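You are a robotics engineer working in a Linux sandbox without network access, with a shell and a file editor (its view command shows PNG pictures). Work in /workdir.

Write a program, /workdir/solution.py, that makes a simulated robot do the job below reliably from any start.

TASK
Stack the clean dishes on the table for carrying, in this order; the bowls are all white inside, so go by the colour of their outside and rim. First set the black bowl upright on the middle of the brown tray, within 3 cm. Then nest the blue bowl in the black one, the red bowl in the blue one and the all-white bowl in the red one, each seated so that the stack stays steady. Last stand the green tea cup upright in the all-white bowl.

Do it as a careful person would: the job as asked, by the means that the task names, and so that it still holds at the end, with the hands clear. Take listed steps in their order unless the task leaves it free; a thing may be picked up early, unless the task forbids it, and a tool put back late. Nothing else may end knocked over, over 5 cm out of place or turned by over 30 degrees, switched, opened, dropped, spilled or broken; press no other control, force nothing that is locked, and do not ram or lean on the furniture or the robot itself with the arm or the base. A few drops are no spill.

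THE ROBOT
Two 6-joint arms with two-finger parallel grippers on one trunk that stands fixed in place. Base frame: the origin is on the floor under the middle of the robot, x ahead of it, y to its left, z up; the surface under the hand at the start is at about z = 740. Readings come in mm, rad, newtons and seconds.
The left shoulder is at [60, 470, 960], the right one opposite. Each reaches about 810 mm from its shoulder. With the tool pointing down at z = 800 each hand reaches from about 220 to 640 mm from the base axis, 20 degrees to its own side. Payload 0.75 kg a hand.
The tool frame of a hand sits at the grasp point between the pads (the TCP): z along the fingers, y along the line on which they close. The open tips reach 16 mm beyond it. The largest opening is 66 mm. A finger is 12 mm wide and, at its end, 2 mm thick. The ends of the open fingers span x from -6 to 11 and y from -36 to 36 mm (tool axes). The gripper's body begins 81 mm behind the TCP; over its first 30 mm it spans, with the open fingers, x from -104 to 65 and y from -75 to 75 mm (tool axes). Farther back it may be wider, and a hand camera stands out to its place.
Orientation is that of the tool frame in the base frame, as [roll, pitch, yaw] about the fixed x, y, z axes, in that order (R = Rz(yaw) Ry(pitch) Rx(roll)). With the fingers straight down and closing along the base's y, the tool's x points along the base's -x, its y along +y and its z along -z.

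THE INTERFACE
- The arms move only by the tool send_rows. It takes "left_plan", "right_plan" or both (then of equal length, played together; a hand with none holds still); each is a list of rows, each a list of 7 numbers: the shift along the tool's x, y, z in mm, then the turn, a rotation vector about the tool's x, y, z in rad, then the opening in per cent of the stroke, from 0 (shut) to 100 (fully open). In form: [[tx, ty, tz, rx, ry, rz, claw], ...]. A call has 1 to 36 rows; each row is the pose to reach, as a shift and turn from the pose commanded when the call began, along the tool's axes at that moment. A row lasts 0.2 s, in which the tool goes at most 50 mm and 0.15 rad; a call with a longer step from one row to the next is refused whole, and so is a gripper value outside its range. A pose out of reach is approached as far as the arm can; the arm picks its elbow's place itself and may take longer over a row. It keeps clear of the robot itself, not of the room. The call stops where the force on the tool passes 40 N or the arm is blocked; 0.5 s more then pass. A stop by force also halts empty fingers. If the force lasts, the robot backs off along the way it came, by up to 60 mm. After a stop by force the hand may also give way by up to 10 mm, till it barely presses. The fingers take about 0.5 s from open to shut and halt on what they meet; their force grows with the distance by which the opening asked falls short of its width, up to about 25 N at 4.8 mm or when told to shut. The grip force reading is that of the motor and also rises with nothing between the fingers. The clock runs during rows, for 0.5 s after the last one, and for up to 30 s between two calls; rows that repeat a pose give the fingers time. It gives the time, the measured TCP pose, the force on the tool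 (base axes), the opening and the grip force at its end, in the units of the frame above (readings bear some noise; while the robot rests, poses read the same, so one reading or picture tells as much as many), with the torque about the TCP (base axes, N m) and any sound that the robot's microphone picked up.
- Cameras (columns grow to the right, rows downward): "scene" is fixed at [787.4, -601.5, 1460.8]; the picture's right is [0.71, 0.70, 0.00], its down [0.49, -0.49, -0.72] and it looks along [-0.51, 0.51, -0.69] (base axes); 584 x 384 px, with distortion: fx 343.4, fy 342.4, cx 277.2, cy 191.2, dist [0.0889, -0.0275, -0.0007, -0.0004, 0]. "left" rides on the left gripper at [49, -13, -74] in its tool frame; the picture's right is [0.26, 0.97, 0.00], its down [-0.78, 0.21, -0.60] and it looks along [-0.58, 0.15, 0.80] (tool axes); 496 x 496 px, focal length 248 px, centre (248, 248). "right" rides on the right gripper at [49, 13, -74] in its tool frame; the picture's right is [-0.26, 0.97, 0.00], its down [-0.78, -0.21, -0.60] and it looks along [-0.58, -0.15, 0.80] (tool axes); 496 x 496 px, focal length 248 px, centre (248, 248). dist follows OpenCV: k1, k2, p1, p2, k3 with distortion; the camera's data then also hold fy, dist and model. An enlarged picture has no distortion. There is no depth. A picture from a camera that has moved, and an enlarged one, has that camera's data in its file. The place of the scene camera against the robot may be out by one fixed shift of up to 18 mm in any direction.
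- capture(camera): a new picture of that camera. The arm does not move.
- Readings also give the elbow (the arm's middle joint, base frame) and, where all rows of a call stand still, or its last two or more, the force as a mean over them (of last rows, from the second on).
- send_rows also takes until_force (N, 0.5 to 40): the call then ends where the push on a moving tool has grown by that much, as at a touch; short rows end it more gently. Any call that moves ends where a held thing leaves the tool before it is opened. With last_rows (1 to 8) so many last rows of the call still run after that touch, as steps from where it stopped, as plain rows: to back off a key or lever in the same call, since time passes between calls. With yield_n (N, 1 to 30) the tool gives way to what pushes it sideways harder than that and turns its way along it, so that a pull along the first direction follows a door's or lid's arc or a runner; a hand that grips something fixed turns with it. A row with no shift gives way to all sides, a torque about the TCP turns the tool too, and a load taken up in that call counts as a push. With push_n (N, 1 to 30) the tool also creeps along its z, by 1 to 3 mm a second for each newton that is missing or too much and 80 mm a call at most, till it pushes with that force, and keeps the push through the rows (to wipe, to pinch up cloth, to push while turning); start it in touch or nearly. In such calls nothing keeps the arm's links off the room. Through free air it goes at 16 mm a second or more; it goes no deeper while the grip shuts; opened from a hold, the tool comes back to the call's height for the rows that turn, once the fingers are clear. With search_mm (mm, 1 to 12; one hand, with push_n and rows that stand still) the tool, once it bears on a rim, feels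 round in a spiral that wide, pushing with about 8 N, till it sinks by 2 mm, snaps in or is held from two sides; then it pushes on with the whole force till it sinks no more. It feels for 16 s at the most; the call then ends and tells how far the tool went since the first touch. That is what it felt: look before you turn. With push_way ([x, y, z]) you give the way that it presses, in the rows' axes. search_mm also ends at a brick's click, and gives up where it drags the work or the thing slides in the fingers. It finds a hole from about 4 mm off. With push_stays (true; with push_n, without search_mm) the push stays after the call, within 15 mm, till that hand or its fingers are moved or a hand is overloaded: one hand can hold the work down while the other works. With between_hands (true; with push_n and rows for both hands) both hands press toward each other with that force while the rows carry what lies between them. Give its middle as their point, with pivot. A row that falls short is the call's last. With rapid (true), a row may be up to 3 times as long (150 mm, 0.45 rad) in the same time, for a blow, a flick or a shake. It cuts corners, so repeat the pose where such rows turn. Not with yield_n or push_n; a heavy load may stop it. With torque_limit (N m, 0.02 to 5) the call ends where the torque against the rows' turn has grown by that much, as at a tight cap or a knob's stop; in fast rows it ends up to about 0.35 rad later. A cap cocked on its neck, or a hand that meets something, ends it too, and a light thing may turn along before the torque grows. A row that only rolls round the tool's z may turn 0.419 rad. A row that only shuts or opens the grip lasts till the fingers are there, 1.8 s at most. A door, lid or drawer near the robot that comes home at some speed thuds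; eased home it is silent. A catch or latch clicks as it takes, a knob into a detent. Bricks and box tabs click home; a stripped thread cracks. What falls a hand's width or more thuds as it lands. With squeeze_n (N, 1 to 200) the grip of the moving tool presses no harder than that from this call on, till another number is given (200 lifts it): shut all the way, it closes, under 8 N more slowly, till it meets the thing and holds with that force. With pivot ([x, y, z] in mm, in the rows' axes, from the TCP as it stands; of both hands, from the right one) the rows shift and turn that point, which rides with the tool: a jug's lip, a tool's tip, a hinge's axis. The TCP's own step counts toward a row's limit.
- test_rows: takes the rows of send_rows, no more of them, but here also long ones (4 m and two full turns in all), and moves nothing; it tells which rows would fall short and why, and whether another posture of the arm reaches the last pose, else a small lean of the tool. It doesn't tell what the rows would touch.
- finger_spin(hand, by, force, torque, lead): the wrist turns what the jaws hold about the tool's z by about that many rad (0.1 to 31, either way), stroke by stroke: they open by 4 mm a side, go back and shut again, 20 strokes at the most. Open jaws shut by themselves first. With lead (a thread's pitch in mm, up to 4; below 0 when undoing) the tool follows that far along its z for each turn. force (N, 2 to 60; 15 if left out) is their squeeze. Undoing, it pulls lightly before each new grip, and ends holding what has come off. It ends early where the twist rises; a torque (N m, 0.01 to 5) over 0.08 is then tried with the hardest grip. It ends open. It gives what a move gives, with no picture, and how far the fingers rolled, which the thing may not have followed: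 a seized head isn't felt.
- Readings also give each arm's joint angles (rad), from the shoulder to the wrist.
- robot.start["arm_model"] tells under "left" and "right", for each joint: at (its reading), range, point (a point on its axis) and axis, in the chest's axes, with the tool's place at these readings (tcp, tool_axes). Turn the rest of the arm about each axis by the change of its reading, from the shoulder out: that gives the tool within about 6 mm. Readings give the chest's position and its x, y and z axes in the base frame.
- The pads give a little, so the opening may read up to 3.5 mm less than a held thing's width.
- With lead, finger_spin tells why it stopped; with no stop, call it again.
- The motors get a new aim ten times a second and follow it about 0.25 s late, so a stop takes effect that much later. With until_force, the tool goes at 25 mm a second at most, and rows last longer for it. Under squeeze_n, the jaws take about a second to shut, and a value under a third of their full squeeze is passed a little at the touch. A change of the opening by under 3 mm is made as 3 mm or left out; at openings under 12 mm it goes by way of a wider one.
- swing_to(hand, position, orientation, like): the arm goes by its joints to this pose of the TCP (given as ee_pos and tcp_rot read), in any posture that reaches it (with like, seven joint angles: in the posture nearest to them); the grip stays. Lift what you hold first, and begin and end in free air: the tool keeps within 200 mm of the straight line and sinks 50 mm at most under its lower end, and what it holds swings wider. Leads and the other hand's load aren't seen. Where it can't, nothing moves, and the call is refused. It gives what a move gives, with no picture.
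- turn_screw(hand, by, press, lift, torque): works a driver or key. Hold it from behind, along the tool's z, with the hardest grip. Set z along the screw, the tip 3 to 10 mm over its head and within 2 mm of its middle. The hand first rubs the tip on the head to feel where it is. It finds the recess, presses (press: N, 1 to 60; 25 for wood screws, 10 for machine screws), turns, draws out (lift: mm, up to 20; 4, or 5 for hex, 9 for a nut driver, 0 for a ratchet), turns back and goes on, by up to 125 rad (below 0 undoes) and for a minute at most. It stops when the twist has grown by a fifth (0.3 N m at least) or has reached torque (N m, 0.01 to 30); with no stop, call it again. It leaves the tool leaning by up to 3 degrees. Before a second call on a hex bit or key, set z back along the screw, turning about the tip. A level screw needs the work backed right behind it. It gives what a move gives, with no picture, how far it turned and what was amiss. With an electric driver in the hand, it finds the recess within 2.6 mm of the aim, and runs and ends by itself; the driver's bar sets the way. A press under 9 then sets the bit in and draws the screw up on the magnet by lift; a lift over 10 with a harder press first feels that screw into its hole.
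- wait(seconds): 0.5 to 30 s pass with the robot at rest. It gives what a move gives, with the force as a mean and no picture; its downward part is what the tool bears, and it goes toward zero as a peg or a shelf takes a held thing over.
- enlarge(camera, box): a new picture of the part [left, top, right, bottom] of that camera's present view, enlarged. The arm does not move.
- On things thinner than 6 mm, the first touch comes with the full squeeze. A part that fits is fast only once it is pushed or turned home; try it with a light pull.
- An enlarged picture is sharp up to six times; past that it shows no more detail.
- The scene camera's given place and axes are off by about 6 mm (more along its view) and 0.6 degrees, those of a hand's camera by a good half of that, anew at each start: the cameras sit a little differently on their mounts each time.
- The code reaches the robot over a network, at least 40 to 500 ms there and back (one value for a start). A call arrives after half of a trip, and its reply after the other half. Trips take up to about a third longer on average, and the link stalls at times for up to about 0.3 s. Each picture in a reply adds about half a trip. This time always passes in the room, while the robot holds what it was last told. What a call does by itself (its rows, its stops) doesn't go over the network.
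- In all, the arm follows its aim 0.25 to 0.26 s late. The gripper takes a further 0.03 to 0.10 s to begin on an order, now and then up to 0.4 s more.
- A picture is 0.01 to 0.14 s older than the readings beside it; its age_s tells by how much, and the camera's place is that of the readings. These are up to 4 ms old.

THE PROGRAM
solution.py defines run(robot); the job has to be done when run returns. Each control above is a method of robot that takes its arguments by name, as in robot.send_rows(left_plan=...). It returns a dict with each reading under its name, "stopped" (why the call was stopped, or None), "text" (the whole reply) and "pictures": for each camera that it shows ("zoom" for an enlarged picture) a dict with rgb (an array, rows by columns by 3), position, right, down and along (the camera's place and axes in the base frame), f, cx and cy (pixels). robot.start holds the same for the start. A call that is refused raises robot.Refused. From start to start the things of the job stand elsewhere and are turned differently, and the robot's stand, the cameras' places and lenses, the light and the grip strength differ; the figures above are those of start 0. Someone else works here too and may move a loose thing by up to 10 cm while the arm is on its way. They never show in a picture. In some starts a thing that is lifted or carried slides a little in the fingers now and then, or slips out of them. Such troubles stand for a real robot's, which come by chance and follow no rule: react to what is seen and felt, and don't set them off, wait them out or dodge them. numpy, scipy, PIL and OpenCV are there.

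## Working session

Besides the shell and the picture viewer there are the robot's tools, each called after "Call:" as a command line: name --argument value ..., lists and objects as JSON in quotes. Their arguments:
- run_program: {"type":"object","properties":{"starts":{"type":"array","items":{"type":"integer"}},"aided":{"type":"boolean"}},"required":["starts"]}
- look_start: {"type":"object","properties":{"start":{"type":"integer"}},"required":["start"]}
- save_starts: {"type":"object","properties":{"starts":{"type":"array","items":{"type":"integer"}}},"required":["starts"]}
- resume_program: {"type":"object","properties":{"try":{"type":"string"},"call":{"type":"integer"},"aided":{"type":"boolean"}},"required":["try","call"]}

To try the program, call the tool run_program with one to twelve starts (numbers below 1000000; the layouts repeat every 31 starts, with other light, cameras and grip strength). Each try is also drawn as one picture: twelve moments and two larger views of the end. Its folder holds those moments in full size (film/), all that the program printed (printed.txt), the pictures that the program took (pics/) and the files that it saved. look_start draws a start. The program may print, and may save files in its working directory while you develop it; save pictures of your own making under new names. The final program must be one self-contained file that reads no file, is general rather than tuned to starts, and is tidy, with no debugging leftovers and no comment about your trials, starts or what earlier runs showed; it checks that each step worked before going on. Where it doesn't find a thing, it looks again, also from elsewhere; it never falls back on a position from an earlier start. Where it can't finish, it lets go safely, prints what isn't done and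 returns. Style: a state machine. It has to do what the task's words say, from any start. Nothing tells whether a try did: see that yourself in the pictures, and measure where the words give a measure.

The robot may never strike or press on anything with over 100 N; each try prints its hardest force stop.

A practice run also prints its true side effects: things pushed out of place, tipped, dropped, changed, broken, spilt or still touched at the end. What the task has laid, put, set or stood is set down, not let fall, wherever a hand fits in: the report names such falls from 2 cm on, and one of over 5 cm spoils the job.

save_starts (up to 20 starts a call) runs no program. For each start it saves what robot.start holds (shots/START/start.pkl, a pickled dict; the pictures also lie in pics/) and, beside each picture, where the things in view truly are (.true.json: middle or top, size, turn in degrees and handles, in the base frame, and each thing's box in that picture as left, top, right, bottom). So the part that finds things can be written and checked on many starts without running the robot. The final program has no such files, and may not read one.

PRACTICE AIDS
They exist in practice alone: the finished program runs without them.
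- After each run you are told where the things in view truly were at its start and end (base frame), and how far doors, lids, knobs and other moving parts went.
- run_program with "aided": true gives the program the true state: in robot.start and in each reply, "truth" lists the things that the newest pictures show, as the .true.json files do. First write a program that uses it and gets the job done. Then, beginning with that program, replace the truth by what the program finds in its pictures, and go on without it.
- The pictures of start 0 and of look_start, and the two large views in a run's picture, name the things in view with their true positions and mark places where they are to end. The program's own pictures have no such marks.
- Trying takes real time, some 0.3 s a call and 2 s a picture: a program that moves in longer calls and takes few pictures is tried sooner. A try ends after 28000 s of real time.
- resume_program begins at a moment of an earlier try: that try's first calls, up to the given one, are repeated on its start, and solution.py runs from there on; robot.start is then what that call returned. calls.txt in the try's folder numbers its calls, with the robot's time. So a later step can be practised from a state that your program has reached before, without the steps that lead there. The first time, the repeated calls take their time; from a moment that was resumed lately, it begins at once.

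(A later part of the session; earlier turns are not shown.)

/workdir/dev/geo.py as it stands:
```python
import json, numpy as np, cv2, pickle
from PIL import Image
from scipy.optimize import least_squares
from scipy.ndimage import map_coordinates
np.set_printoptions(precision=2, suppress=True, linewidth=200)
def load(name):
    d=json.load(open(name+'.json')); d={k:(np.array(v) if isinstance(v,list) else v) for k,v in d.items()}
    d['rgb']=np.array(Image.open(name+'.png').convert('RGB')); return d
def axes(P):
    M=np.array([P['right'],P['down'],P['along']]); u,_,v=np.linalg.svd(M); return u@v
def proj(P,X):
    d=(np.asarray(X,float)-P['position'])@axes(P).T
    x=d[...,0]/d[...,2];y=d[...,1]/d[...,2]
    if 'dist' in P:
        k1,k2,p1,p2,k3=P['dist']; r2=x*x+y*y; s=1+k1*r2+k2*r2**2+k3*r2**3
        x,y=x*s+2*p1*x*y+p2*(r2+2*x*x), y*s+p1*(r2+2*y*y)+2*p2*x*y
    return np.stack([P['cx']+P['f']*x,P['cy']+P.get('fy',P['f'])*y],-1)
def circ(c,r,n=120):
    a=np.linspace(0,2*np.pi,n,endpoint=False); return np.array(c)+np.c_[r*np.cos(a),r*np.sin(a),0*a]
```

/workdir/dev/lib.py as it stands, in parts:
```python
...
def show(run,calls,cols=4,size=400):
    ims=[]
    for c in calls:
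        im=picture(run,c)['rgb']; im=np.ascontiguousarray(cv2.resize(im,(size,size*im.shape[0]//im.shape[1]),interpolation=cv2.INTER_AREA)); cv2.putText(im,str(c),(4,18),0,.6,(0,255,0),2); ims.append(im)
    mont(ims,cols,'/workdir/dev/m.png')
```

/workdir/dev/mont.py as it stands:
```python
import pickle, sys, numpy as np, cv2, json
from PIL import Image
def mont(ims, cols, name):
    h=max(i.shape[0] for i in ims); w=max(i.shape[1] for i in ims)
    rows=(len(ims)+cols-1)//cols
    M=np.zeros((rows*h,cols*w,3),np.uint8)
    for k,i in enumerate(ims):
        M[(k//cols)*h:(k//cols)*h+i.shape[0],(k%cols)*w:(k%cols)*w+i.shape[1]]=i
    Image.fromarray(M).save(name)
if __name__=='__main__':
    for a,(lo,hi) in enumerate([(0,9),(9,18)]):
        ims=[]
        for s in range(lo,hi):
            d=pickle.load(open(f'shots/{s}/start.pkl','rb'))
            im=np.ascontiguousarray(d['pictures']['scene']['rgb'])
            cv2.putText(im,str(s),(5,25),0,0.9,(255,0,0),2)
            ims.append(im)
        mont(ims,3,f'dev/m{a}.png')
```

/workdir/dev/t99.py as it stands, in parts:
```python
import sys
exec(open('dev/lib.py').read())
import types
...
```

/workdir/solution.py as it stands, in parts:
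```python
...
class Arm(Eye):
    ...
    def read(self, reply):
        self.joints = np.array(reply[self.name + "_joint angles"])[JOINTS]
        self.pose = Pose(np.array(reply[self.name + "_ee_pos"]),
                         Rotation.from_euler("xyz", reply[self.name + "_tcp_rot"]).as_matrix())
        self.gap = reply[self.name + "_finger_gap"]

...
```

Call:
run_program --starts '[3043,3044,3045,3046,3047,3048,3049,3050,3051,3052,3053,3054]'

```text
start 3043: the program ran to its end; ended at 514 s after 345 calls; force stops 0; side effects: none; picture: runs/065_start3043/film.png
truly, at the start (base frame, mm): rice bowl middle [263.0, 190.0, 771.0], turned -86.0 degrees; guest room tray middle [319.0, -100.0, 750.0], turned -90.0 degrees; rice bowl middle [288.0, -339.0, 771.0], turned 69.0 degrees; rice bowl middle [425.0, 168.0, 771.0], turned -46.0 degrees; rice bowl middle [477.0, -393.0, 771.0], turned -19.0 degrees; tea cup middle [618.0, -172.0, 778.0], turned 108.0 degrees
truly, at the end (base frame, mm): rice bowl middle [319.0, -94.0, 775.0], turned -50.0 degrees; guest room tray middle [319.0, -102.0, 750.0], turned -90.0 degrees; rice bowl middle [319.0, -94.0, 788.0], turned 22.0 degrees; rice bowl middle [319.0, -94.0, 810.0], turned -139.0 degrees; rice bowl middle [319.0, -94.0, 823.0], turned 77.0 degrees; tea cup middle [319.0, -94.0, 841.0], turned -91.0 degrees
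Setback: a move was stopped (stopped in row 20 (right hand): the held thing left the tool; the commanded pose is now the measured one).
Setback: a move was stopped (stopped in row 10 (right hand): the held thing left the tool; the commanded pose is now the measured one).
Setback: the green tea cup can't go straight to its place.
Setback: a move was stopped (stopped in row 1 (right hand): the held thing left the tool; the commanded pose is now the measured one).
Setback: the green tea cup can't go straight to its place.
Done: the four bowls are nested on the tray and the cup stands in the top one.

start 3044: the program ran to its end; ended at 320 s after 205 calls; force stops 0; side effects: none; picture: runs/065_start3044/film.png
truly, at the start (base frame, mm): rice bowl middle [276.0, 376.0, 771.0], turned 63.0 degrees; guest room tray middle [318.0, 100.0, 750.0], turned -90.0 degrees; rice bowl middle [283.0, -185.0, 771.0], turned 123.0 degrees; rice bowl middle [565.0, 275.0, 771.0], turned 155.0 degrees; rice bowl middle [506.0, -26.0, 771.0], turned -65.0 degrees; tea cup middle [583.0, 132.0, 778.0], turned 153.0 degrees; drink can middle [720.0, 300.0, 801.0], turned -60.0 degrees
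truly, at the end (base frame, mm): rice bowl middle [321.0, 84.0, 775.0], turned -133.0 degrees; guest room tray middle [318.0, 99.0, 750.0], turned -90.0 degrees; rice bowl middle [321.0, 84.0, 788.0], turned 83.0 degrees; rice bowl middle [322.0, 84.0, 810.0], turned 141.0 degrees; rice bowl middle [321.0, 85.0, 831.0], turned -53.0 degrees; tea cup middle [322.0, 84.0, 849.0], turned 68.0 degrees
Done: the four bowls are nested on the tray and the cup stands in the top one.

start 3045: the program ran to its end; ended at 298 s after 224 calls; force stops 0; side effects: none; picture: runs/065_start3045/film.png
truly, at the start (base frame, mm): rice bowl middle [274.0, 271.0, 771.0], turned -172.0 degrees; guest room tray middle [296.0, -38.0, 750.0], turned 87.0 degrees; rice bowl middle [368.0, -284.0, 771.0], turned 56.0 degrees; rice bowl middle [485.0, 254.0, 771.0], turned 142.0 degrees; rice bowl middle [521.0, -291.0, 771.0], turned 176.0 degrees; tea cup middle [545.0, -82.0, 778.0], turned 143.0 degrees; drink can middle [670.0, 200.0, 801.0], turned -60.0 degrees
truly, at the end (base frame, mm): rice bowl middle [299.0, -38.0, 775.0], turned 54.0 degrees; guest room tray middle [296.0, -38.0, 750.0], turned 87.0 degrees; rice bowl middle [299.0, -38.0, 788.0], turned 162.0 degrees; rice bowl middle [299.0, -38.0, 807.0], turned 46.0 degrees; rice bowl middle [299.0, -38.0, 828.0], turned -85.0 degrees; tea cup middle [298.0, -37.0, 846.0], turned -169.0 degrees
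Setback: the fingers don't get round the blue bowl's rim.
Done: the four bowls are nested on the tray and the cup stands in the top one.

start 3046: the program ran to its end; ended at 372 s after 228 calls; force stops 0; side effects: none; picture: runs/065_start3046/film.png
truly, at the start (base frame, mm): rice bowl middle [303.0, 398.0, 771.0], turned -83.0 degrees; guest room tray middle [359.0, 174.0, 750.0], turned 8.0 degrees; rice bowl middle [329.0, -124.0, 771.0], turned -2.0 degrees; rice bowl middle [533.0, 402.0, 771.0], turned -166.0 degrees; rice bowl middle [597.0, -151.0, 771.0], turned 80.0 degrees; tea cup middle [677.0, 191.0, 778.0], turned 126.0 degrees
truly, at the end (base frame, mm): rice bowl middle [371.0, 170.0, 775.0], turned 72.0 degrees; guest room tray middle [359.0, 173.0, 750.0], turned 8.0 degrees; rice bowl middle [371.0, 170.0, 796.0], turned 15.0 degrees; rice bowl middle [371.0, 170.0, 809.0], turned 15.0 degrees; rice bowl middle [371.0, 170.0, 829.0], turned 166.0 degrees; tea cup middle [371.0, 169.0, 847.0], turned 42.0 degrees
Setback: a move was stopped (stopped in row 5 (left hand): the held thing left the tool; the commanded pose is now the measured one).
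Done: the four bowls are nested on the tray and the cup stands in the top one.

start 3047: the program ran to its end; ended at 369 s after 214 calls; force stops 0; side effects: none; picture: runs/065_start3047/film.png
truly, at the start (base frame, mm): rice bowl middle [397.0, 177.0, 771.0], turned -170.0 degrees; guest room tray middle [321.0, -87.0, 750.0], turned -92.0 degrees; rice bowl middle [341.0, -338.0, 771.0], turned 162.0 degrees; rice bowl middle [590.0, 165.0, 771.0], turned 111.0 degrees; rice bowl middle [641.0, -285.0, 771.0], turned -151.0 degrees; tea cup middle [594.0, -118.0, 778.0], turned -143.0 degrees; drink can middle [720.0, 100.0, 801.0], turned -60.0 degrees
truly, at the end (base frame, mm): rice bowl middle [324.0, -85.0, 775.0], turned 103.0 degrees; guest room tray middle [321.0, -87.0, 750.0], turned -91.0 degrees; rice bowl middle [324.0, -85.0, 788.0], turned -77.0 degrees; rice bowl middle [324.0, -85.0, 801.0], turned 67.0 degrees; rice bowl middle [324.0, -85.0, 815.0], turned -113.0 degrees; tea cup middle [325.0, -84.0, 833.0], turned -122.0 degrees
Setback: the fingers don't get round the green tea cup's rim.
Done: the four bowls are nested on the tray and the cup stands in the top one.

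start 3048: the program ran to its end; ended at 323 s after 213 calls; force stops 0; side effects: none; picture: runs/065_start3048/film.png
truly, at the start (base frame, mm): rice bowl middle [298.0, 211.0, 771.0], turned -91.0 degrees; guest room tray middle [380.0, -72.0, 750.0], turned -2.0 degrees; rice bowl middle [399.0, -323.0, 771.0], turned -168.0 degrees; rice bowl middle [550.0, 196.0, 771.0], turned 132.0 degrees; rice bowl middle [627.0, -250.0, 771.0], turned 179.0 degrees; tea cup middle [628.0, -84.0, 778.0], turned 178.0 degrees
truly, at the end (base frame, mm): rice bowl middle [380.0, -79.0, 775.0], turned -47.0 degrees; guest room tray middle [380.0, -72.0, 750.0], turned -1.0 degrees; rice bowl middle [380.0, -79.0, 788.0], turned -83.0 degrees; rice bowl middle [380.0, -79.0, 801.0], turned 97.0 degrees; rice bowl middle [380.0, -79.0, 815.0], turned -155.0 degrees; tea cup middle [381.0, -78.0, 833.0], turned -103.0 degrees
Done: the four bowls are nested on the tray and the cup stands in the top one.

start 3049: the program ran to its end; ended at 320 s after 206 calls; force stops 0; side effects: none; picture: runs/065_start3049/film.png
truly, at the start (base frame, mm): rice bowl middle [309.0, 161.0, 771.0], turned -165.0 degrees; guest room tray middle [287.0, -72.0, 750.0], turned 89.0 degrees; rice bowl middle [295.0, -379.0, 771.0], turned 108.0 degrees; rice bowl middle [504.0, 96.0, 771.0], turned 33.0 degrees; rice bowl middle [500.0, -401.0, 771.0], turned -174.0 degrees; tea cup middle [508.0, -204.0, 778.0], turned -127.0 degrees; drink can middle [670.0, 100.0, 801.0], turned -60.0 degrees
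truly, at the end (base frame, mm): rice bowl middle [288.0, -76.0, 775.0], turned 52.0 degrees; guest room tray middle [287.0, -72.0, 750.0], turned 89.0 degrees; rice bowl middle [288.0, -76.0, 796.0], turned 37.0 degrees; rice bowl middle [288.0, -77.0, 818.0], turned -20.0 degrees; rice bowl middle [288.0, -77.0, 837.0], turned -64.0 degrees; tea cup middle [288.0, -75.0, 855.0], turned -98.0 degrees
Done: the four bowls are nested on the tray and the cup stands in the top one.

start 3050: the program ran to its end; ended at 266 s after 202 calls; force stops 0; side effects: none; picture: runs/065_start3050/film.png
truly, at the start (base frame, mm): rice bowl middle [300.0, 219.0, 771.0], turned 77.0 degrees; guest room tray middle [314.0, -38.0, 750.0], turned -82.0 degrees; rice bowl middle [313.0, -323.0, 771.0], turned 26.0 degrees; rice bowl middle [541.0, 119.0, 771.0], turned -172.0 degrees; rice bowl middle [571.0, -281.0, 771.0], turned 90.0 degrees; tea cup middle [590.0, -154.0, 778.0], turned 71.0 degrees; drink can middle [720.0, 150.0, 801.0], turned -60.0 degrees
truly, at the end (base frame, mm): rice bowl middle [319.0, -43.0, 775.0], turned 116.0 degrees; guest room tray middle [314.0, -38.0, 750.0], turned -82.0 degrees; rice bowl middle [319.0, -43.0, 788.0], turned 152.0 degrees; rice bowl middle [319.0, -43.0, 808.0], turned 163.0 degrees; rice bowl middle [319.0, -43.0, 829.0], turned 153.0 degrees; tea cup middle [320.0, -43.0, 847.0], turned 104.0 degrees
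Done: the four bowls are nested on the tray and the cup stands in the top one.

start 3051: the program ran to its end; ended at 336 s after 210 calls; force stops 0; side effects: none; picture: runs/065_start3051/film.png
truly, at the start (base frame, mm): rice bowl middle [285.0, 187.0, 771.0], turned -166.0 degrees; guest room tray middle [303.0, -50.0, 750.0], turned -90.0 degrees; rice bowl middle [322.0, -330.0, 771.0], turned -178.0 degrees; rice bowl middle [494.0, 163.0, 771.0], turned -177.0 degrees; rice bowl middle [498.0, -252.0, 771.0], turned 179.0 degrees; tea cup middle [539.0, 45.0, 778.0], turned -168.0 degrees; drink can middle [720.0, 150.0, 801.0], turned -60.0 degrees
truly, at the end (base frame, mm): rice bowl middle [312.0, -48.0, 775.0], turned 67.0 degrees; guest room tray middle [304.0, -51.0, 750.0], turned -90.0 degrees; rice bowl middle [312.0, -48.0, 796.0], turned -61.0 degrees; rice bowl middle [312.0, -48.0, 817.0], turned 132.0 degrees; rice bowl middle [313.0, -48.0, 839.0], turned -106.0 degrees; tea cup middle [313.0, -48.0, 857.0], turned 133.0 degrees
Done: the four bowls are nested on the tray and the cup stands in the top one.

start 3052: the program ran to its end; ended at 377 s after 236 calls; force stops 0; side effects: none; picture: runs/065_start3052/film.png
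truly, at the start (base frame, mm): rice bowl middle [373.0, 331.0, 771.0], turned 6.0 degrees; guest room tray middle [320.0, 100.0, 750.0], turned -90.0 degrees; rice bowl middle [299.0, -197.0, 771.0], turned 1.0 degrees; rice bowl middle [543.0, 323.0, 771.0], turned 29.0 degrees; rice bowl middle [496.0, -161.0, 771.0], turned -37.0 degrees; tea cup middle [563.0, 48.0, 778.0], turned -94.0 degrees
truly, at the end (base frame, mm): rice bowl middle [329.0, 95.0, 775.0], turned -57.0 degrees; guest room tray middle [321.0, 99.0, 750.0], turned -90.0 degrees; rice bowl middle [328.0, 95.0, 794.0], turned 78.0 degrees; rice bowl middle [328.0, 95.0, 808.0], turned -30.0 degrees; rice bowl middle [329.0, 95.0, 821.0], turned -30.0 degrees; tea cup middle [330.0, 95.0, 839.0], turned -171.0 degrees
Setback: the fingers don't get round the blue bowl's rim.
Setback: a move was stopped (stopped in row 9 (left hand): the held thing left the tool; the commanded pose is now the measured one).
Done: the four bowls are nested on the tray and the cup stands in the top one.

start 3053: the program ran to its end; ended at 269 s after 212 calls; force stops 0; side effects: none; picture: runs/065_start3053/film.png
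truly, at the start (base frame, mm): rice bowl middle [277.0, 264.0, 771.0], turned -133.0 degrees; guest room tray middle [313.0, 14.0, 750.0], turned -173.0 degrees; rice bowl middle [251.0, -226.0, 771.0], turned 7.0 degrees; rice bowl middle [430.0, 235.0, 771.0], turned -3.0 degrees; rice bowl middle [490.0, -217.0, 771.0], turned -71.0 degrees; tea cup middle [530.0, 62.0, 778.0], turned 11.0 degrees
truly, at the end (base frame, mm): rice bowl middle [317.0, 15.0, 775.0], turned -48.0 degrees; guest room tray middle [314.0, 11.0, 750.0], turned -173.0 degrees; rice bowl middle [318.0, 16.0, 796.0], turned -68.0 degrees; rice bowl middle [317.0, 15.0, 818.0], turned -84.0 degrees; rice bowl middle [317.0, 15.0, 832.0], turned 24.0 degrees; tea cup middle [317.0, 14.0, 850.0], turned -37.0 degrees
Done: the four bowls are nested on the tray and the cup stands in the top one.

start 3054: the program ran to its end; ended at 329 s after 198 calls; force stops 0; side effects: none; picture: runs/065_start3054/film.png
truly, at the start (base frame, mm): rice bowl middle [310.0, 156.0, 771.0], turned -4.0 degrees; guest room tray middle [305.0, -100.0, 750.0], turned -90.0 degrees; rice bowl middle [304.0, -345.0, 771.0], turned -95.0 degrees; rice bowl middle [548.0, 110.0, 771.0], turned 41.0 degrees; rice bowl middle [557.0, -337.0, 771.0], turned -140.0 degrees; tea cup middle [543.0, -71.0, 778.0], turned -105.0 degrees; drink can middle [720.0, 100.0, 801.0], turned -60.0 degrees
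truly, at the end (base frame, mm): rice bowl middle [310.0, -99.0, 775.0], turned 42.0 degrees; guest room tray middle [305.0, -100.0, 750.0], turned -90.0 degrees; rice bowl middle [311.0, -98.0, 794.0], turned 33.0 degrees; rice bowl middle [311.0, -99.0, 816.0], turned 20.0 degrees; rice bowl middle [310.0, -99.0, 837.0], turned -38.0 degrees; tea cup middle [310.0, -97.0, 855.0], turned -31.0 degrees
Done: the four bowls are nested on the tray and the cup stands in the top one.
```

View /workdir/runs/065_start3043/film.png

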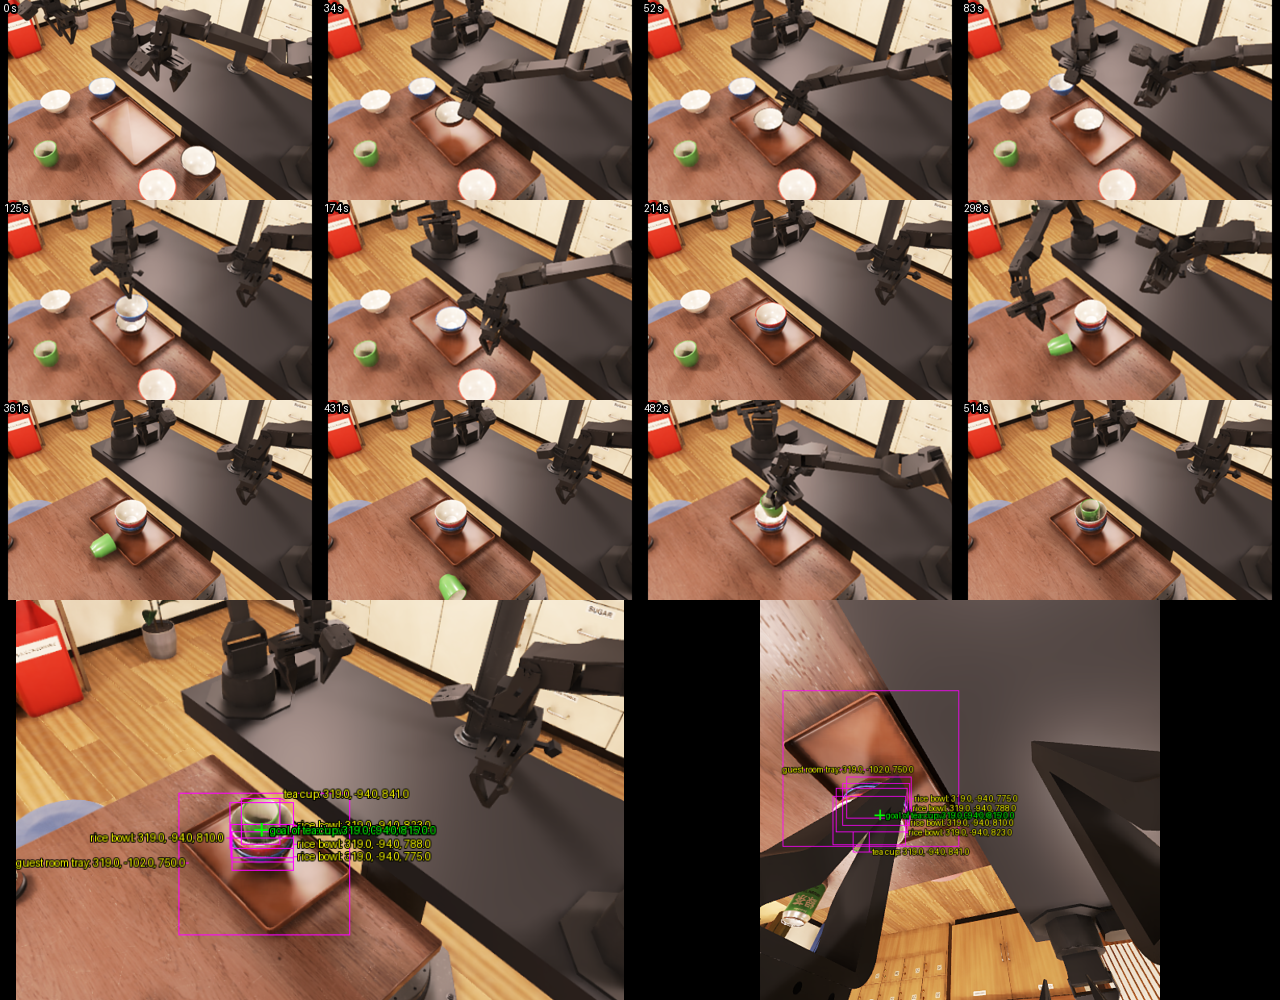

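```bash
ls /workdir/runs/065_start3043/film
```

```text
00_0s.png
01_34s.png
02_52s.png
03_83s.png
04_125s.png
05_174s.png
06_214s.png
07_298s.png
08_361s.png
09_431s.png
10_482s.png
11_514s.png
```

Call:
run_program --starts '[3055,3056,3057,3058,3059,3060,3061,3062,3063,3064,3065,3066]'

```text
start 3055: the program ran to its end; ended at 306 s after 217 calls; force stops 0; side effects: none; picture: runs/066_start3055/film.png
truly, at the start (base frame, mm): rice bowl middle [322.0, 329.0, 771.0], turned -40.0 degrees; guest room tray middle [358.0, 36.0, 750.0], turned -4.0 degrees; rice bowl middle [341.0, -188.0, 771.0], turned -140.0 degrees; rice bowl middle [519.0, 309.0, 771.0], turned 38.0 degrees; rice bowl middle [583.0, -187.0, 771.0], turned -15.0 degrees; tea cup middle [626.0, 131.0, 778.0], turned -135.0 degrees; drink can middle [720.0, 300.0, 801.0], turned -60.0 degrees
truly, at the end (base frame, mm): rice bowl middle [360.0, 29.0, 775.0], turned -143.0 degrees; guest room tray middle [358.0, 36.0, 750.0], turned -4.0 degrees; rice bowl middle [360.0, 29.0, 788.0], turned -35.0 degrees; rice bowl middle [360.0, 29.0, 801.0], turned -35.0 degrees; rice bowl middle [360.0, 29.0, 821.0], turned 9.0 degrees; tea cup middle [361.0, 28.0, 839.0], turned 147.0 degrees
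Setback: the fingers don't get round the blue bowl's rim.
Done: the four bowls are nested on the tray and the cup stands in the top one.

start 3056: the program ran to its end; ended at 327 s after 201 calls; force stops 0; side effects: none; picture: runs/066_start3056/film.png
truly, at the start (base frame, mm): rice bowl middle [264.0, 390.0, 771.0], turned 32.0 degrees; guest room tray middle [323.0, 100.0, 750.0], turned -90.0 degrees; rice bowl middle [276.0, -182.0, 771.0], turned -150.0 degrees; rice bowl middle [480.0, 383.0, 771.0], turned 148.0 degrees; rice bowl middle [522.0, -32.0, 771.0], turned -105.0 degrees; tea cup middle [622.0, 118.0, 778.0], turned 154.0 degrees; desk bell middle [723.0, -160.0, 771.0], turned -90.0 degrees
truly, at the end (base frame, mm): rice bowl middle [329.0, 96.0, 775.0], turned 96.0 degrees; guest room tray middle [323.0, 99.0, 750.0], turned -90.0 degrees; rice bowl middle [329.0, 96.0, 796.0], turned 153.0 degrees; rice bowl middle [329.0, 96.0, 810.0], turned 45.0 degrees; rice bowl middle [329.0, 96.0, 831.0], turned -85.0 degrees; tea cup middle [330.0, 95.0, 849.0], turned 73.0 degrees
Done: the four bowls are nested on the tray and the cup stands in the top one.

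start 3057: the program ran to its end; ended at 279 s after 199 calls; force stops 0; side effects: none; picture: runs/066_start3057/film.png
truly, at the start (base frame, mm): rice bowl middle [340.0, 308.0, 771.0], turned -90.0 degrees; guest room tray middle [370.0, 95.0, 750.0], turned 176.0 degrees; rice bowl middle [267.0, -181.0, 771.0], turned 26.0 degrees; rice bowl middle [581.0, 299.0, 771.0], turned 73.0 degrees; rice bowl middle [494.0, -124.0, 771.0], turned 38.0 degrees; tea cup middle [610.0, 48.0, 778.0], turned -76.0 degrees; drink can middle [720.0, 200.0, 801.0], turned -60.0 degrees
truly, at the end (base frame, mm): rice bowl middle [361.0, 90.0, 775.0], turned -65.0 degrees; guest room tray middle [370.0, 93.0, 750.0], turned 176.0 degrees; rice bowl middle [361.0, 90.0, 788.0], turned -65.0 degrees; rice bowl middle [361.0, 90.0, 808.0], turned 69.0 degrees; rice bowl middle [361.0, 90.0, 830.0], turned 83.0 degrees; tea cup middle [360.0, 89.0, 848.0], turned -144.0 degrees
Done: the four bowls are nested on the tray and the cup stands in the top one.

start 3058: the program ran to its end; ended at 355 s after 264 calls; force stops 0; side effects: none; picture: runs/066_start3058/film.png
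truly, at the start (base frame, mm): rice bowl middle [319.0, 333.0, 771.0], turned 92.0 degrees; guest room tray middle [371.0, 85.0, 750.0], turned -86.0 degrees; rice bowl middle [284.0, -173.0, 771.0], turned -152.0 degrees; rice bowl middle [559.0, 333.0, 771.0], turned 147.0 degrees; rice bowl middle [518.0, -189.0, 771.0], turned 92.0 degrees; tea cup middle [572.0, 95.0, 778.0], turned -88.0 degrees
truly, at the end (base frame, mm): rice bowl middle [372.0, 83.0, 775.0], turned 9.0 degrees; guest room tray middle [371.0, 85.0, 750.0], turned -86.0 degrees; rice bowl middle [372.0, 83.0, 795.0], turned -74.0 degrees; rice bowl middle [372.0, 83.0, 808.0], turned 34.0 degrees; rice bowl middle [372.0, 82.0, 829.0], turned 80.0 degrees; tea cup middle [372.0, 81.0, 847.0], turned -111.0 degrees
Setback: the fingers don't get round the blue bowl's rim.
Setback: a move was stopped (stopped in row 5 (left hand): the held thing left the tool; the commanded pose is now the measured one).
Setback: a move was stopped (stopped in row 6 (left hand): the held thing left the tool; the commanded pose is now the measured one).
Done: the four bowls are nested on the tray and the cup stands in the top one.

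start 3059: the program ran to its end; ended at 324 s after 223 calls; force stops 0; side effects: none; picture: runs/066_start3059/film.png
truly, at the start (base frame, mm): rice bowl middle [363.0, 301.0, 771.0], turned 176.0 degrees; guest room tray middle [407.0, 0.0, 750.0], turned -90.0 degrees; rice bowl middle [362.0, -282.0, 771.0], turned 177.0 degrees; rice bowl middle [530.0, 253.0, 771.0], turned -22.0 degrees; rice bowl middle [520.0, -274.0, 771.0], turned -160.0 degrees; tea cup middle [570.0, 0.0, 778.0], turned 167.0 degrees
truly, at the end (base frame, mm): rice bowl middle [414.0, 1.0, 775.0], turned 88.0 degrees; guest room tray middle [407.0, 0.0, 750.0], turned -90.0 degrees; rice bowl middle [414.0, 1.0, 796.0], turned -108.0 degrees; rice bowl middle [414.0, 1.0, 810.0], turned -108.0 degrees; rice bowl middle [414.0, 1.0, 823.0], turned -108.0 degrees; tea cup middle [415.0, 0.0, 841.0], turned -150.0 degrees
Setback: the fingers don't get round the red bowl's rim.
Setback: the green tea cup is farther off than it seemed.
Done: the four bowls are nested on the tray and the cup stands in the top one.

start 3060: the program ran to its end; ended at 320 s after 224 calls; force stops 0; side effects: none; picture: runs/066_start3060/film.png
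truly, at the start (base frame, mm): rice bowl middle [344.0, 250.0, 771.0], turned -163.0 degrees; guest room tray middle [350.0, -11.0, 750.0], turned -90.0 degrees; rice bowl middle [343.0, -313.0, 771.0], turned 11.0 degrees; rice bowl middle [548.0, 145.0, 771.0], turned 93.0 degrees; rice bowl middle [540.0, -209.0, 771.0], turned -11.0 degrees; tea cup middle [574.0, -52.0, 778.0], turned 142.0 degrees; drink can middle [670.0, 150.0, 801.0], turned -60.0 degrees
truly, at the end (base frame, mm): rice bowl middle [348.0, -10.0, 775.0], turned 112.0 degrees; guest room tray middle [350.0, -11.0, 750.0], turned -90.0 degrees; rice bowl middle [348.0, -10.0, 788.0], turned 112.0 degrees; rice bowl middle [348.0, -10.0, 801.0], turned 76.0 degrees; rice bowl middle [348.0, -10.0, 815.0], turned 40.0 degrees; tea cup middle [347.0, -9.0, 833.0], turned -148.0 degrees
Setback: a move was stopped (stopped in row 16 (right hand): the held thing left the tool; the commanded pose is now the measured one).
Done: the four bowls are nested on the tray and the cup stands in the top one.

start 3061: the program ran to its end; ended at 303 s after 214 calls; force stops 0; side effects: none; picture: runs/066_start3061/film.png
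truly, at the start (base frame, mm): rice bowl middle [275.0, 306.0, 771.0], turned 161.0 degrees; guest room tray middle [299.0, 50.0, 750.0], turned -90.0 degrees; rice bowl middle [296.0, -211.0, 771.0], turned 178.0 degrees; rice bowl middle [516.0, 299.0, 771.0], turned 113.0 degrees; rice bowl middle [506.0, -180.0, 771.0], turned 172.0 degrees; tea cup middle [623.0, 64.0, 778.0], turned -75.0 degrees; drink can middle [670.0, 250.0, 801.0], turned -60.0 degrees; desk bell middle [699.0, -210.0, 771.0], turned -90.0 degrees
truly, at the end (base frame, mm): rice bowl middle [299.0, 51.0, 775.0], turned -156.0 degrees; guest room tray middle [299.0, 50.0, 750.0], turned -90.0 degrees; rice bowl middle [299.0, 51.0, 788.0], turned 96.0 degrees; rice bowl middle [299.0, 51.0, 801.0], turned 132.0 degrees; rice bowl middle [299.0, 51.0, 815.0], turned -120.0 degrees; tea cup middle [298.0, 50.0, 833.0], turned -155.0 degrees
Setback: the green tea cup is farther off than it seemed.
Done: the four bowls are nested on the tray and the cup stands in the top one.

start 3062: the program ran to its end; ended at 281 s after 205 calls; force stops 0; side effects: none; picture: runs/066_start3062/film.png
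truly, at the start (base frame, mm): rice bowl middle [301.0, 361.0, 771.0], turned 49.0 degrees; guest room tray middle [344.0, 72.0, 750.0], turned -180.0 degrees; rice bowl middle [336.0, -128.0, 771.0], turned 96.0 degrees; rice bowl middle [540.0, 371.0, 771.0], turned 79.0 degrees; rice bowl middle [595.0, -109.0, 771.0], turned 68.0 degrees; tea cup middle [584.0, 154.0, 778.0], turned 131.0 degrees
truly, at the end (base frame, mm): rice bowl middle [349.0, 72.0, 775.0], turned -88.0 degrees; guest room tray middle [344.0, 72.0, 750.0], turned -180.0 degrees; rice bowl middle [349.0, 72.0, 794.0], turned 156.0 degrees; rice bowl middle [349.0, 72.0, 814.0], turned -34.0 degrees; rice bowl middle [349.0, 72.0, 836.0], turned 94.0 degrees; tea cup middle [349.0, 70.0, 854.0], turned 108.0 degrees
Done: the four bowls are nested on the tray and the cup stands in the top one.

start 3063: the program ran to its end; ended at 355 s after 203 calls; force stops 0; side effects: none; picture: runs/066_start3063/film.png
truly, at the start (base frame, mm): rice bowl middle [313.0, 231.0, 771.0], turned 78.0 degrees; guest room tray middle [295.0, -40.0, 750.0], turned 88.0 degrees; rice bowl middle [284.0, -338.0, 771.0], turned -60.0 degrees; rice bowl middle [530.0, 189.0, 771.0], turned -116.0 degrees; rice bowl middle [499.0, -210.0, 771.0], turned 81.0 degrees; tea cup middle [654.0, -105.0, 778.0], turned 114.0 degrees; drink can middle [670.0, 150.0, 801.0], turned -60.0 degrees
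truly, at the end (base frame, mm): rice bowl middle [299.0, -35.0, 775.0], turned -38.0 degrees; guest room tray middle [295.0, -40.0, 750.0], turned 88.0 degrees; rice bowl middle [299.0, -35.0, 788.0], turned 70.0 degrees; rice bowl middle [299.0, -35.0, 801.0], turned 178.0 degrees; rice bowl middle [299.0, -35.0, 815.0], turned 142.0 degrees; tea cup middle [300.0, -34.0, 833.0], turned -157.0 degrees
Done: the four bowls are nested on the tray and the cup stands in the top one.

start 3064: the program ran to its end; ended at 327 s after 201 calls; force stops 0; side effects: none; picture: runs/066_start3064/film.png
truly, at the start (base frame, mm): rice bowl middle [324.0, 100.0, 771.0], turned 0.0 degrees; guest room tray middle [317.0, -141.0, 750.0], turned -90.0 degrees; rice bowl middle [303.0, -431.0, 771.0], turned 159.0 degrees; rice bowl middle [601.0, 108.0, 771.0], turned 0.0 degrees; rice bowl middle [565.0, -446.0, 771.0], turned 92.0 degrees; tea cup middle [673.0, -186.0, 778.0], turned 117.0 degrees; drink can middle [720.0, 0.0, 801.0], turned -60.0 degrees
truly, at the end (base frame, mm): rice bowl middle [318.0, -131.0, 775.0], turned 34.0 degrees; guest room tray middle [317.0, -141.0, 750.0], turned -90.0 degrees; rice bowl middle [318.0, -131.0, 788.0], turned -74.0 degrees; rice bowl middle [318.0, -131.0, 801.0], turned -38.0 degrees; rice bowl middle [318.0, -131.0, 815.0], turned 178.0 degrees; tea cup middle [317.0, -132.0, 833.0], turned -157.0 degrees
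Done: the four bowls are nested on the tray and the cup stands in the top one.

start 3065: the program ran to its end; ended at 329 s after 239 calls; force stops 0; side effects: none; picture: runs/066_start3065/film.png
truly, at the start (base frame, mm): rice bowl middle [324.0, 195.0, 771.0], turned -76.0 degrees; guest room tray middle [320.0, -52.0, 750.0], turned -98.0 degrees; rice bowl middle [334.0, -368.0, 771.0], turned 6.0 degrees; rice bowl middle [521.0, 103.0, 771.0], turned 97.0 degrees; rice bowl middle [519.0, -319.0, 771.0], turned 161.0 degrees; tea cup middle [560.0, -147.0, 778.0], turned 12.0 degrees; drink can middle [720.0, 100.0, 801.0], turned -60.0 degrees
truly, at the end (base frame, mm): rice bowl middle [326.0, -52.0, 775.0], turned 173.0 degrees; guest room tray middle [320.0, -52.0, 750.0], turned -98.0 degrees; rice bowl middle [326.0, -52.0, 788.0], turned 137.0 degrees; rice bowl middle [326.0, -52.0, 801.0], turned 65.0 degrees; rice bowl middle [326.0, -52.0, 820.0], turned -109.0 degrees; tea cup middle [327.0, -51.0, 838.0], turned 86.0 degrees
Setback: the fingers don't get round the green tea cup's rim.
Done: the four bowls are nested on the tray and the cup stands in the top one.

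start 3066: the program ran to its end; ended at 333 s after 198 calls; force stops 0; side effects: none; picture: runs/066_start3066/film.png
truly, at the start (base frame, mm): rice bowl middle [310.0, 406.0, 771.0], turned -56.0 degrees; guest room tray middle [374.0, 150.0, 750.0], turned 11.0 degrees; rice bowl middle [380.0, -151.0, 771.0], turned 6.0 degrees; rice bowl middle [540.0, 444.0, 771.0], turned -68.0 degrees; rice bowl middle [600.0, -74.0, 771.0], turned -75.0 degrees; tea cup middle [675.0, 224.0, 778.0], turned 38.0 degrees; drink can middle [770.0, 350.0, 801.0], turned -60.0 degrees
truly, at the end (base frame, mm): rice bowl middle [370.0, 143.0, 775.0], turned -41.0 degrees; guest room tray middle [374.0, 150.0, 750.0], turned 11.0 degrees; rice bowl middle [370.0, 143.0, 796.0], turned 79.0 degrees; rice bowl middle [370.0, 143.0, 809.0], turned -173.0 degrees; rice bowl middle [370.0, 142.0, 830.0], turned -52.0 degrees; tea cup middle [371.0, 141.0, 848.0], turned -36.0 degrees
Done: the four bowls are nested on the tray and the cup stands in the top one.
```

Call:
run_program --starts '[3067,3068,3069,3070,3071,3072,3073]'

```text
start 3067: the program ran to its end; ended at 282 s after 203 calls; force stops 0; side effects: none; picture: runs/067_start3067/film.png
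truly, at the start (base frame, mm): rice bowl middle [256.0, 313.0, 771.0], turned 3.0 degrees; guest room tray middle [393.0, 32.0, 750.0], turned -18.0 degrees; rice bowl middle [256.0, -203.0, 771.0], turned -23.0 degrees; rice bowl middle [486.0, 322.0, 771.0], turned -40.0 degrees; rice bowl middle [541.0, -243.0, 771.0], turned 7.0 degrees; tea cup middle [639.0, 117.0, 778.0], turned -164.0 degrees; drink can middle [670.0, 250.0, 801.0], turned -60.0 degrees
truly, at the end (base frame, mm): rice bowl middle [402.0, 17.0, 775.0], turned 71.0 degrees; guest room tray middle [394.0, 31.0, 750.0], turned -18.0 degrees; rice bowl middle [402.0, 17.0, 788.0], turned -73.0 degrees; rice bowl middle [402.0, 17.0, 801.0], turned -145.0 degrees; rice bowl middle [402.0, 17.0, 815.0], turned 71.0 degrees; tea cup middle [402.0, 17.0, 833.0], turned 101.0 degrees
Done: the four bowls are nested on the tray and the cup stands in the top one.

start 3068: the program ran to its end; ended at 344 s after 197 calls; force stops 0; side effects: none; picture: runs/067_start3068/film.png
truly, at the start (base frame, mm): rice bowl middle [280.0, 196.0, 771.0], turned 108.0 degrees; guest room tray middle [327.0, -45.0, 750.0], turned -90.0 degrees; rice bowl middle [311.0, -328.0, 771.0], turned -157.0 degrees; rice bowl middle [497.0, 185.0, 771.0], turned -172.0 degrees; rice bowl middle [618.0, -324.0, 771.0], turned 171.0 degrees; tea cup middle [616.0, -82.0, 778.0], turned -167.0 degrees; drink can middle [720.0, 100.0, 801.0], turned -60.0 degrees
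truly, at the end (base frame, mm): rice bowl middle [329.0, -44.0, 775.0], turned 160.0 degrees; guest room tray middle [327.0, -45.0, 750.0], turned -90.0 degrees; rice bowl middle [329.0, -44.0, 794.0], turned -29.0 degrees; rice bowl middle [329.0, -44.0, 816.0], turned 135.0 degrees; rice bowl middle [329.0, -43.0, 837.0], turned -140.0 degrees; tea cup middle [327.0, -43.0, 855.0], turned -86.0 degrees
Done: the four bowls are nested on the tray and the cup stands in the top one.

start 3069: the program ran to its end; ended at 311 s after 197 calls; force stops 0; side effects: none; picture: runs/067_start3069/film.png
truly, at the start (base frame, mm): rice bowl middle [258.0, 183.0, 771.0], turned -6.0 degrees; guest room tray middle [336.0, -81.0, 750.0], turned -87.0 degrees; rice bowl middle [310.0, -345.0, 771.0], turned 21.0 degrees; rice bowl middle [443.0, 195.0, 771.0], turned 141.0 degrees; rice bowl middle [555.0, -348.0, 771.0], turned -180.0 degrees; tea cup middle [595.0, -159.0, 778.0], turned -111.0 degrees; drink can middle [670.0, 150.0, 801.0], turned -60.0 degrees
truly, at the end (base frame, mm): rice bowl middle [341.0, -78.0, 775.0], turned 52.0 degrees; guest room tray middle [336.0, -81.0, 750.0], turned -87.0 degrees; rice bowl middle [341.0, -78.0, 796.0], turned 147.0 degrees; rice bowl middle [341.0, -78.0, 817.0], turned 61.0 degrees; rice bowl middle [341.0, -78.0, 839.0], turned -104.0 degrees; tea cup middle [340.0, -76.0, 857.0], turned -29.0 degrees
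Done: the four bowls are nested on the tray and the cup stands in the top one.

start 3070: the program ran to its end; ended at 299 s after 213 calls; force stops 0; side effects: none; picture: runs/067_start3070/film.png
truly, at the start (base frame, mm): rice bowl middle [244.0, 105.0, 771.0], turned -162.0 degrees; guest room tray middle [350.0, -142.0, 750.0], turned -90.0 degrees; rice bowl middle [320.0, -395.0, 771.0], turned 13.0 degrees; rice bowl middle [384.0, 106.0, 771.0], turned 142.0 degrees; rice bowl middle [559.0, -391.0, 771.0], turned 54.0 degrees; tea cup middle [607.0, -228.0, 778.0], turned -8.0 degrees; drink can middle [670.0, 100.0, 801.0], turned -60.0 degrees
truly, at the end (base frame, mm): rice bowl middle [359.0, -138.0, 775.0], turned -106.0 degrees; guest room tray middle [350.0, -142.0, 750.0], turned -90.0 degrees; rice bowl middle [359.0, -138.0, 795.0], turned 135.0 degrees; rice bowl middle [359.0, -138.0, 808.0], turned 135.0 degrees; rice bowl middle [359.0, -138.0, 822.0], turned 135.0 degrees; tea cup middle [359.0, -137.0, 840.0], turned 28.0 degrees
Done: the four bowls are nested on the tray and the cup stands in the top one.

start 3071: the program ran to its end; ended at 293 s after 216 calls; force stops 0; side effects: none; picture: runs/067_start3071/film.png
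truly, at the start (base frame, mm): rice bowl middle [275.0, 237.0, 771.0], turned -141.0 degrees; guest room tray middle [358.0, -52.0, 750.0], turned -94.0 degrees; rice bowl middle [334.0, -349.0, 771.0], turned 76.0 degrees; rice bowl middle [468.0, 229.0, 771.0], turned -143.0 degrees; rice bowl middle [511.0, -300.0, 771.0], turned 75.0 degrees; tea cup middle [620.0, -117.0, 778.0], turned 78.0 degrees; drink can middle [720.0, 150.0, 801.0], turned -60.0 degrees
truly, at the end (base frame, mm): rice bowl middle [361.0, -57.0, 775.0], turned -71.0 degrees; guest room tray middle [358.0, -52.0, 750.0], turned -94.0 degrees; rice bowl middle [361.0, -57.0, 796.0], turned -159.0 degrees; rice bowl middle [361.0, -57.0, 810.0], turned 129.0 degrees; rice bowl middle [361.0, -57.0, 830.0], turned 175.0 degrees; tea cup middle [360.0, -58.0, 848.0], turned 161.0 degrees
Setback: the black bowl is off the tray's middle.
Done: the four bowls are nested on the tray and the cup stands in the top one.

start 3072: the program ran to its end; ended at 323 s after 202 calls; force stops 0; side effects: none; picture: runs/067_start3072/film.png
truly, at the start (base frame, mm): rice bowl middle [383.0, 276.0, 771.0], turned -100.0 degrees; guest room tray middle [334.0, -58.0, 750.0], turned 100.0 degrees; rice bowl middle [340.0, -295.0, 771.0], turned -90.0 degrees; rice bowl middle [599.0, 120.0, 771.0], turned -90.0 degrees; rice bowl middle [586.0, -216.0, 771.0], turned -4.0 degrees; tea cup middle [561.0, -24.0, 778.0], turned 70.0 degrees
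truly, at the end (base frame, mm): rice bowl middle [343.0, -58.0, 775.0], turned 170.0 degrees; guest room tray middle [334.0, -58.0, 750.0], turned 100.0 degrees; rice bowl middle [343.0, -58.0, 795.0], turned 0.0 degrees; rice bowl middle [343.0, -58.0, 815.0], turned -119.0 degrees; rice bowl middle [343.0, -57.0, 836.0], turned 35.0 degrees; tea cup middle [343.0, -56.0, 854.0], turned 143.0 degrees
Done: the four bowls are nested on the tray and the cup stands in the top one.

start 3073: the program ran to its end; ended at 281 s after 202 calls; force stops 0; side effects: none; picture: runs/067_start3073/film.png
truly, at the start (base frame, mm): rice bowl middle [315.0, 346.0, 771.0], turned -174.0 degrees; guest room tray middle [325.0, 47.0, 750.0], turned -93.0 degrees; rice bowl middle [310.0, -235.0, 771.0], turned -79.0 degrees; rice bowl middle [614.0, 279.0, 771.0], turned 131.0 degrees; rice bowl middle [492.0, -206.0, 771.0], turned -20.0 degrees; tea cup middle [576.0, 104.0, 778.0], turned -89.0 degrees
truly, at the end (base frame, mm): rice bowl middle [326.0, 45.0, 775.0], turned 66.0 degrees; guest room tray middle [325.0, 47.0, 750.0], turned -93.0 degrees; rice bowl middle [326.0, 45.0, 788.0], turned 30.0 degrees; rice bowl middle [326.0, 45.0, 801.0], turned 102.0 degrees; rice bowl middle [327.0, 45.0, 823.0], turned 82.0 degrees; tea cup middle [327.0, 43.0, 841.0], turned -178.0 degrees
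Done: the four bowls are nested on the tray and the cup stands in the top one.
```

```bash
cd /workdir; cat > dev/ends.py <<'E'
exec(open('dev/lib.py').read())
ims=[]
for d in sorted(glob.glob('runs/06[567]_*')):
    names=sorted(glob.glob(d+'/pics/*_zoom.png'),key=lambda n:int(os.path.basename(n).split('_')[0]))
    im=load(names[-1][:-4])['rgb']; h,w=im.shape[:2]
    im=np.ascontiguousarray(cv2.resize(im[h//2-110:h//2+130,w//2-120:w//2+120],(240,240)))
    cv2.putText(im,d[-4:],(4,18),0,.6,(0,255,255),2); ims.append(im)
mont(ims,8,'dev/m.png')
E
python dev/ends.py; md5sum solution.py runs/06[4567]_*/solution.py | cut -c1-32 | sort | uniq -c; grep -n "open(\|truth\|pickle\|sleep\|imwrite\|TODO" solution.py; grep -n "print(" solution.py; grep -l "left the tool" runs/06[567]_*/printed.txt | wc -l; cat runs/06[567]_*/printed.txt | grep -c "left the tool"; cat runs/06[567]_*/printed.txt | cut -c1-45 | sort | uniq -c | sort -rn
```

```text
     33 13e904569e4c0297378cef8616d7f61c
1418:        print(f"Setback: {reason}.")
1921:            print(f"Not done, as {self.failure}: " + ", ".join(dish.name for dish in missing) + " not stacked.")
1923:            print("Done: the four bowls are nested on the tray and the cup stands in the top one.")
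5
8
     31 Done: the four bowls are nested on the tray a
      4 Setback: the fingers don't get round the blue
      3 Setback: a move was stopped (stopped in row 1
      2 Setback: the green tea cup is farther off tha
      2 Setback: the green tea cup can't go straight 
      2 Setback: the fingers don't get round the gree
      2 Setback: a move was stopped (stopped in row 5
      1 Setback: the fingers don't get round the red 
      1 Setback: the black bowl is off the tray's mid
      1 Setback: a move was stopped (stopped in row 9
      1 Setback: a move was stopped (stopped in row 6
      1 Setback: a move was stopped (stopped in row 2
```

View /workdir/dev/m.png

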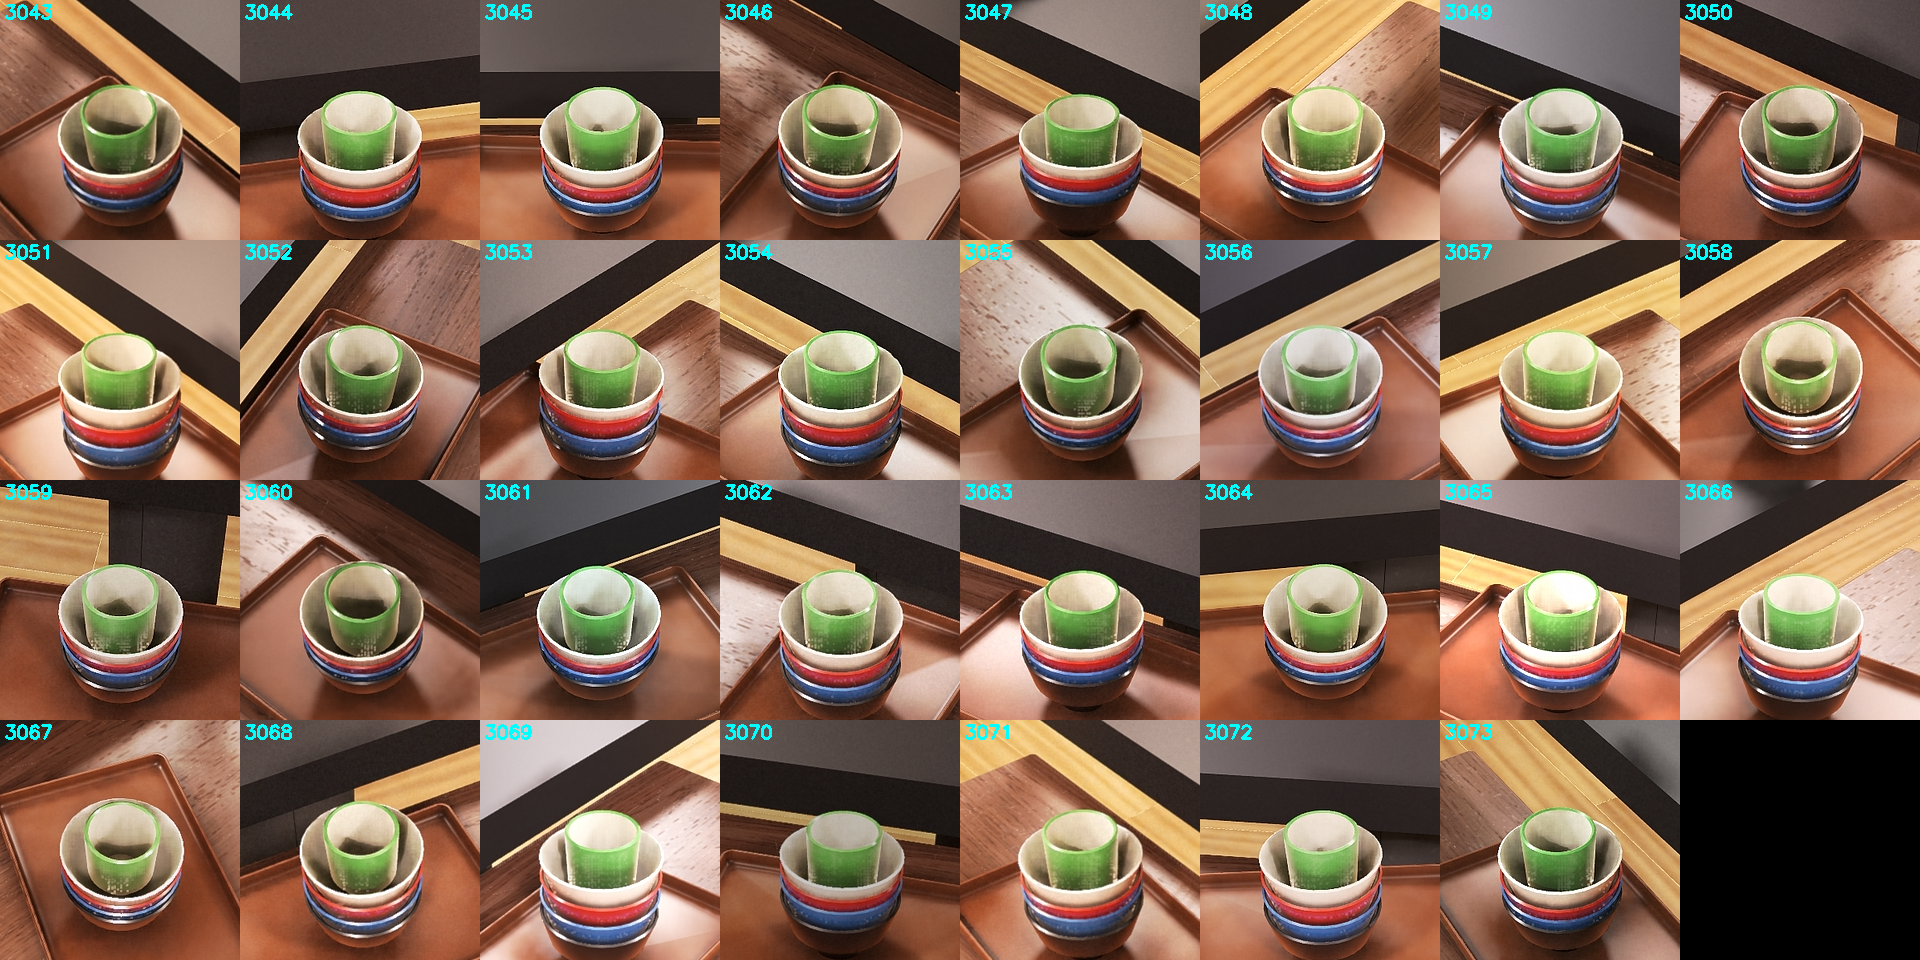

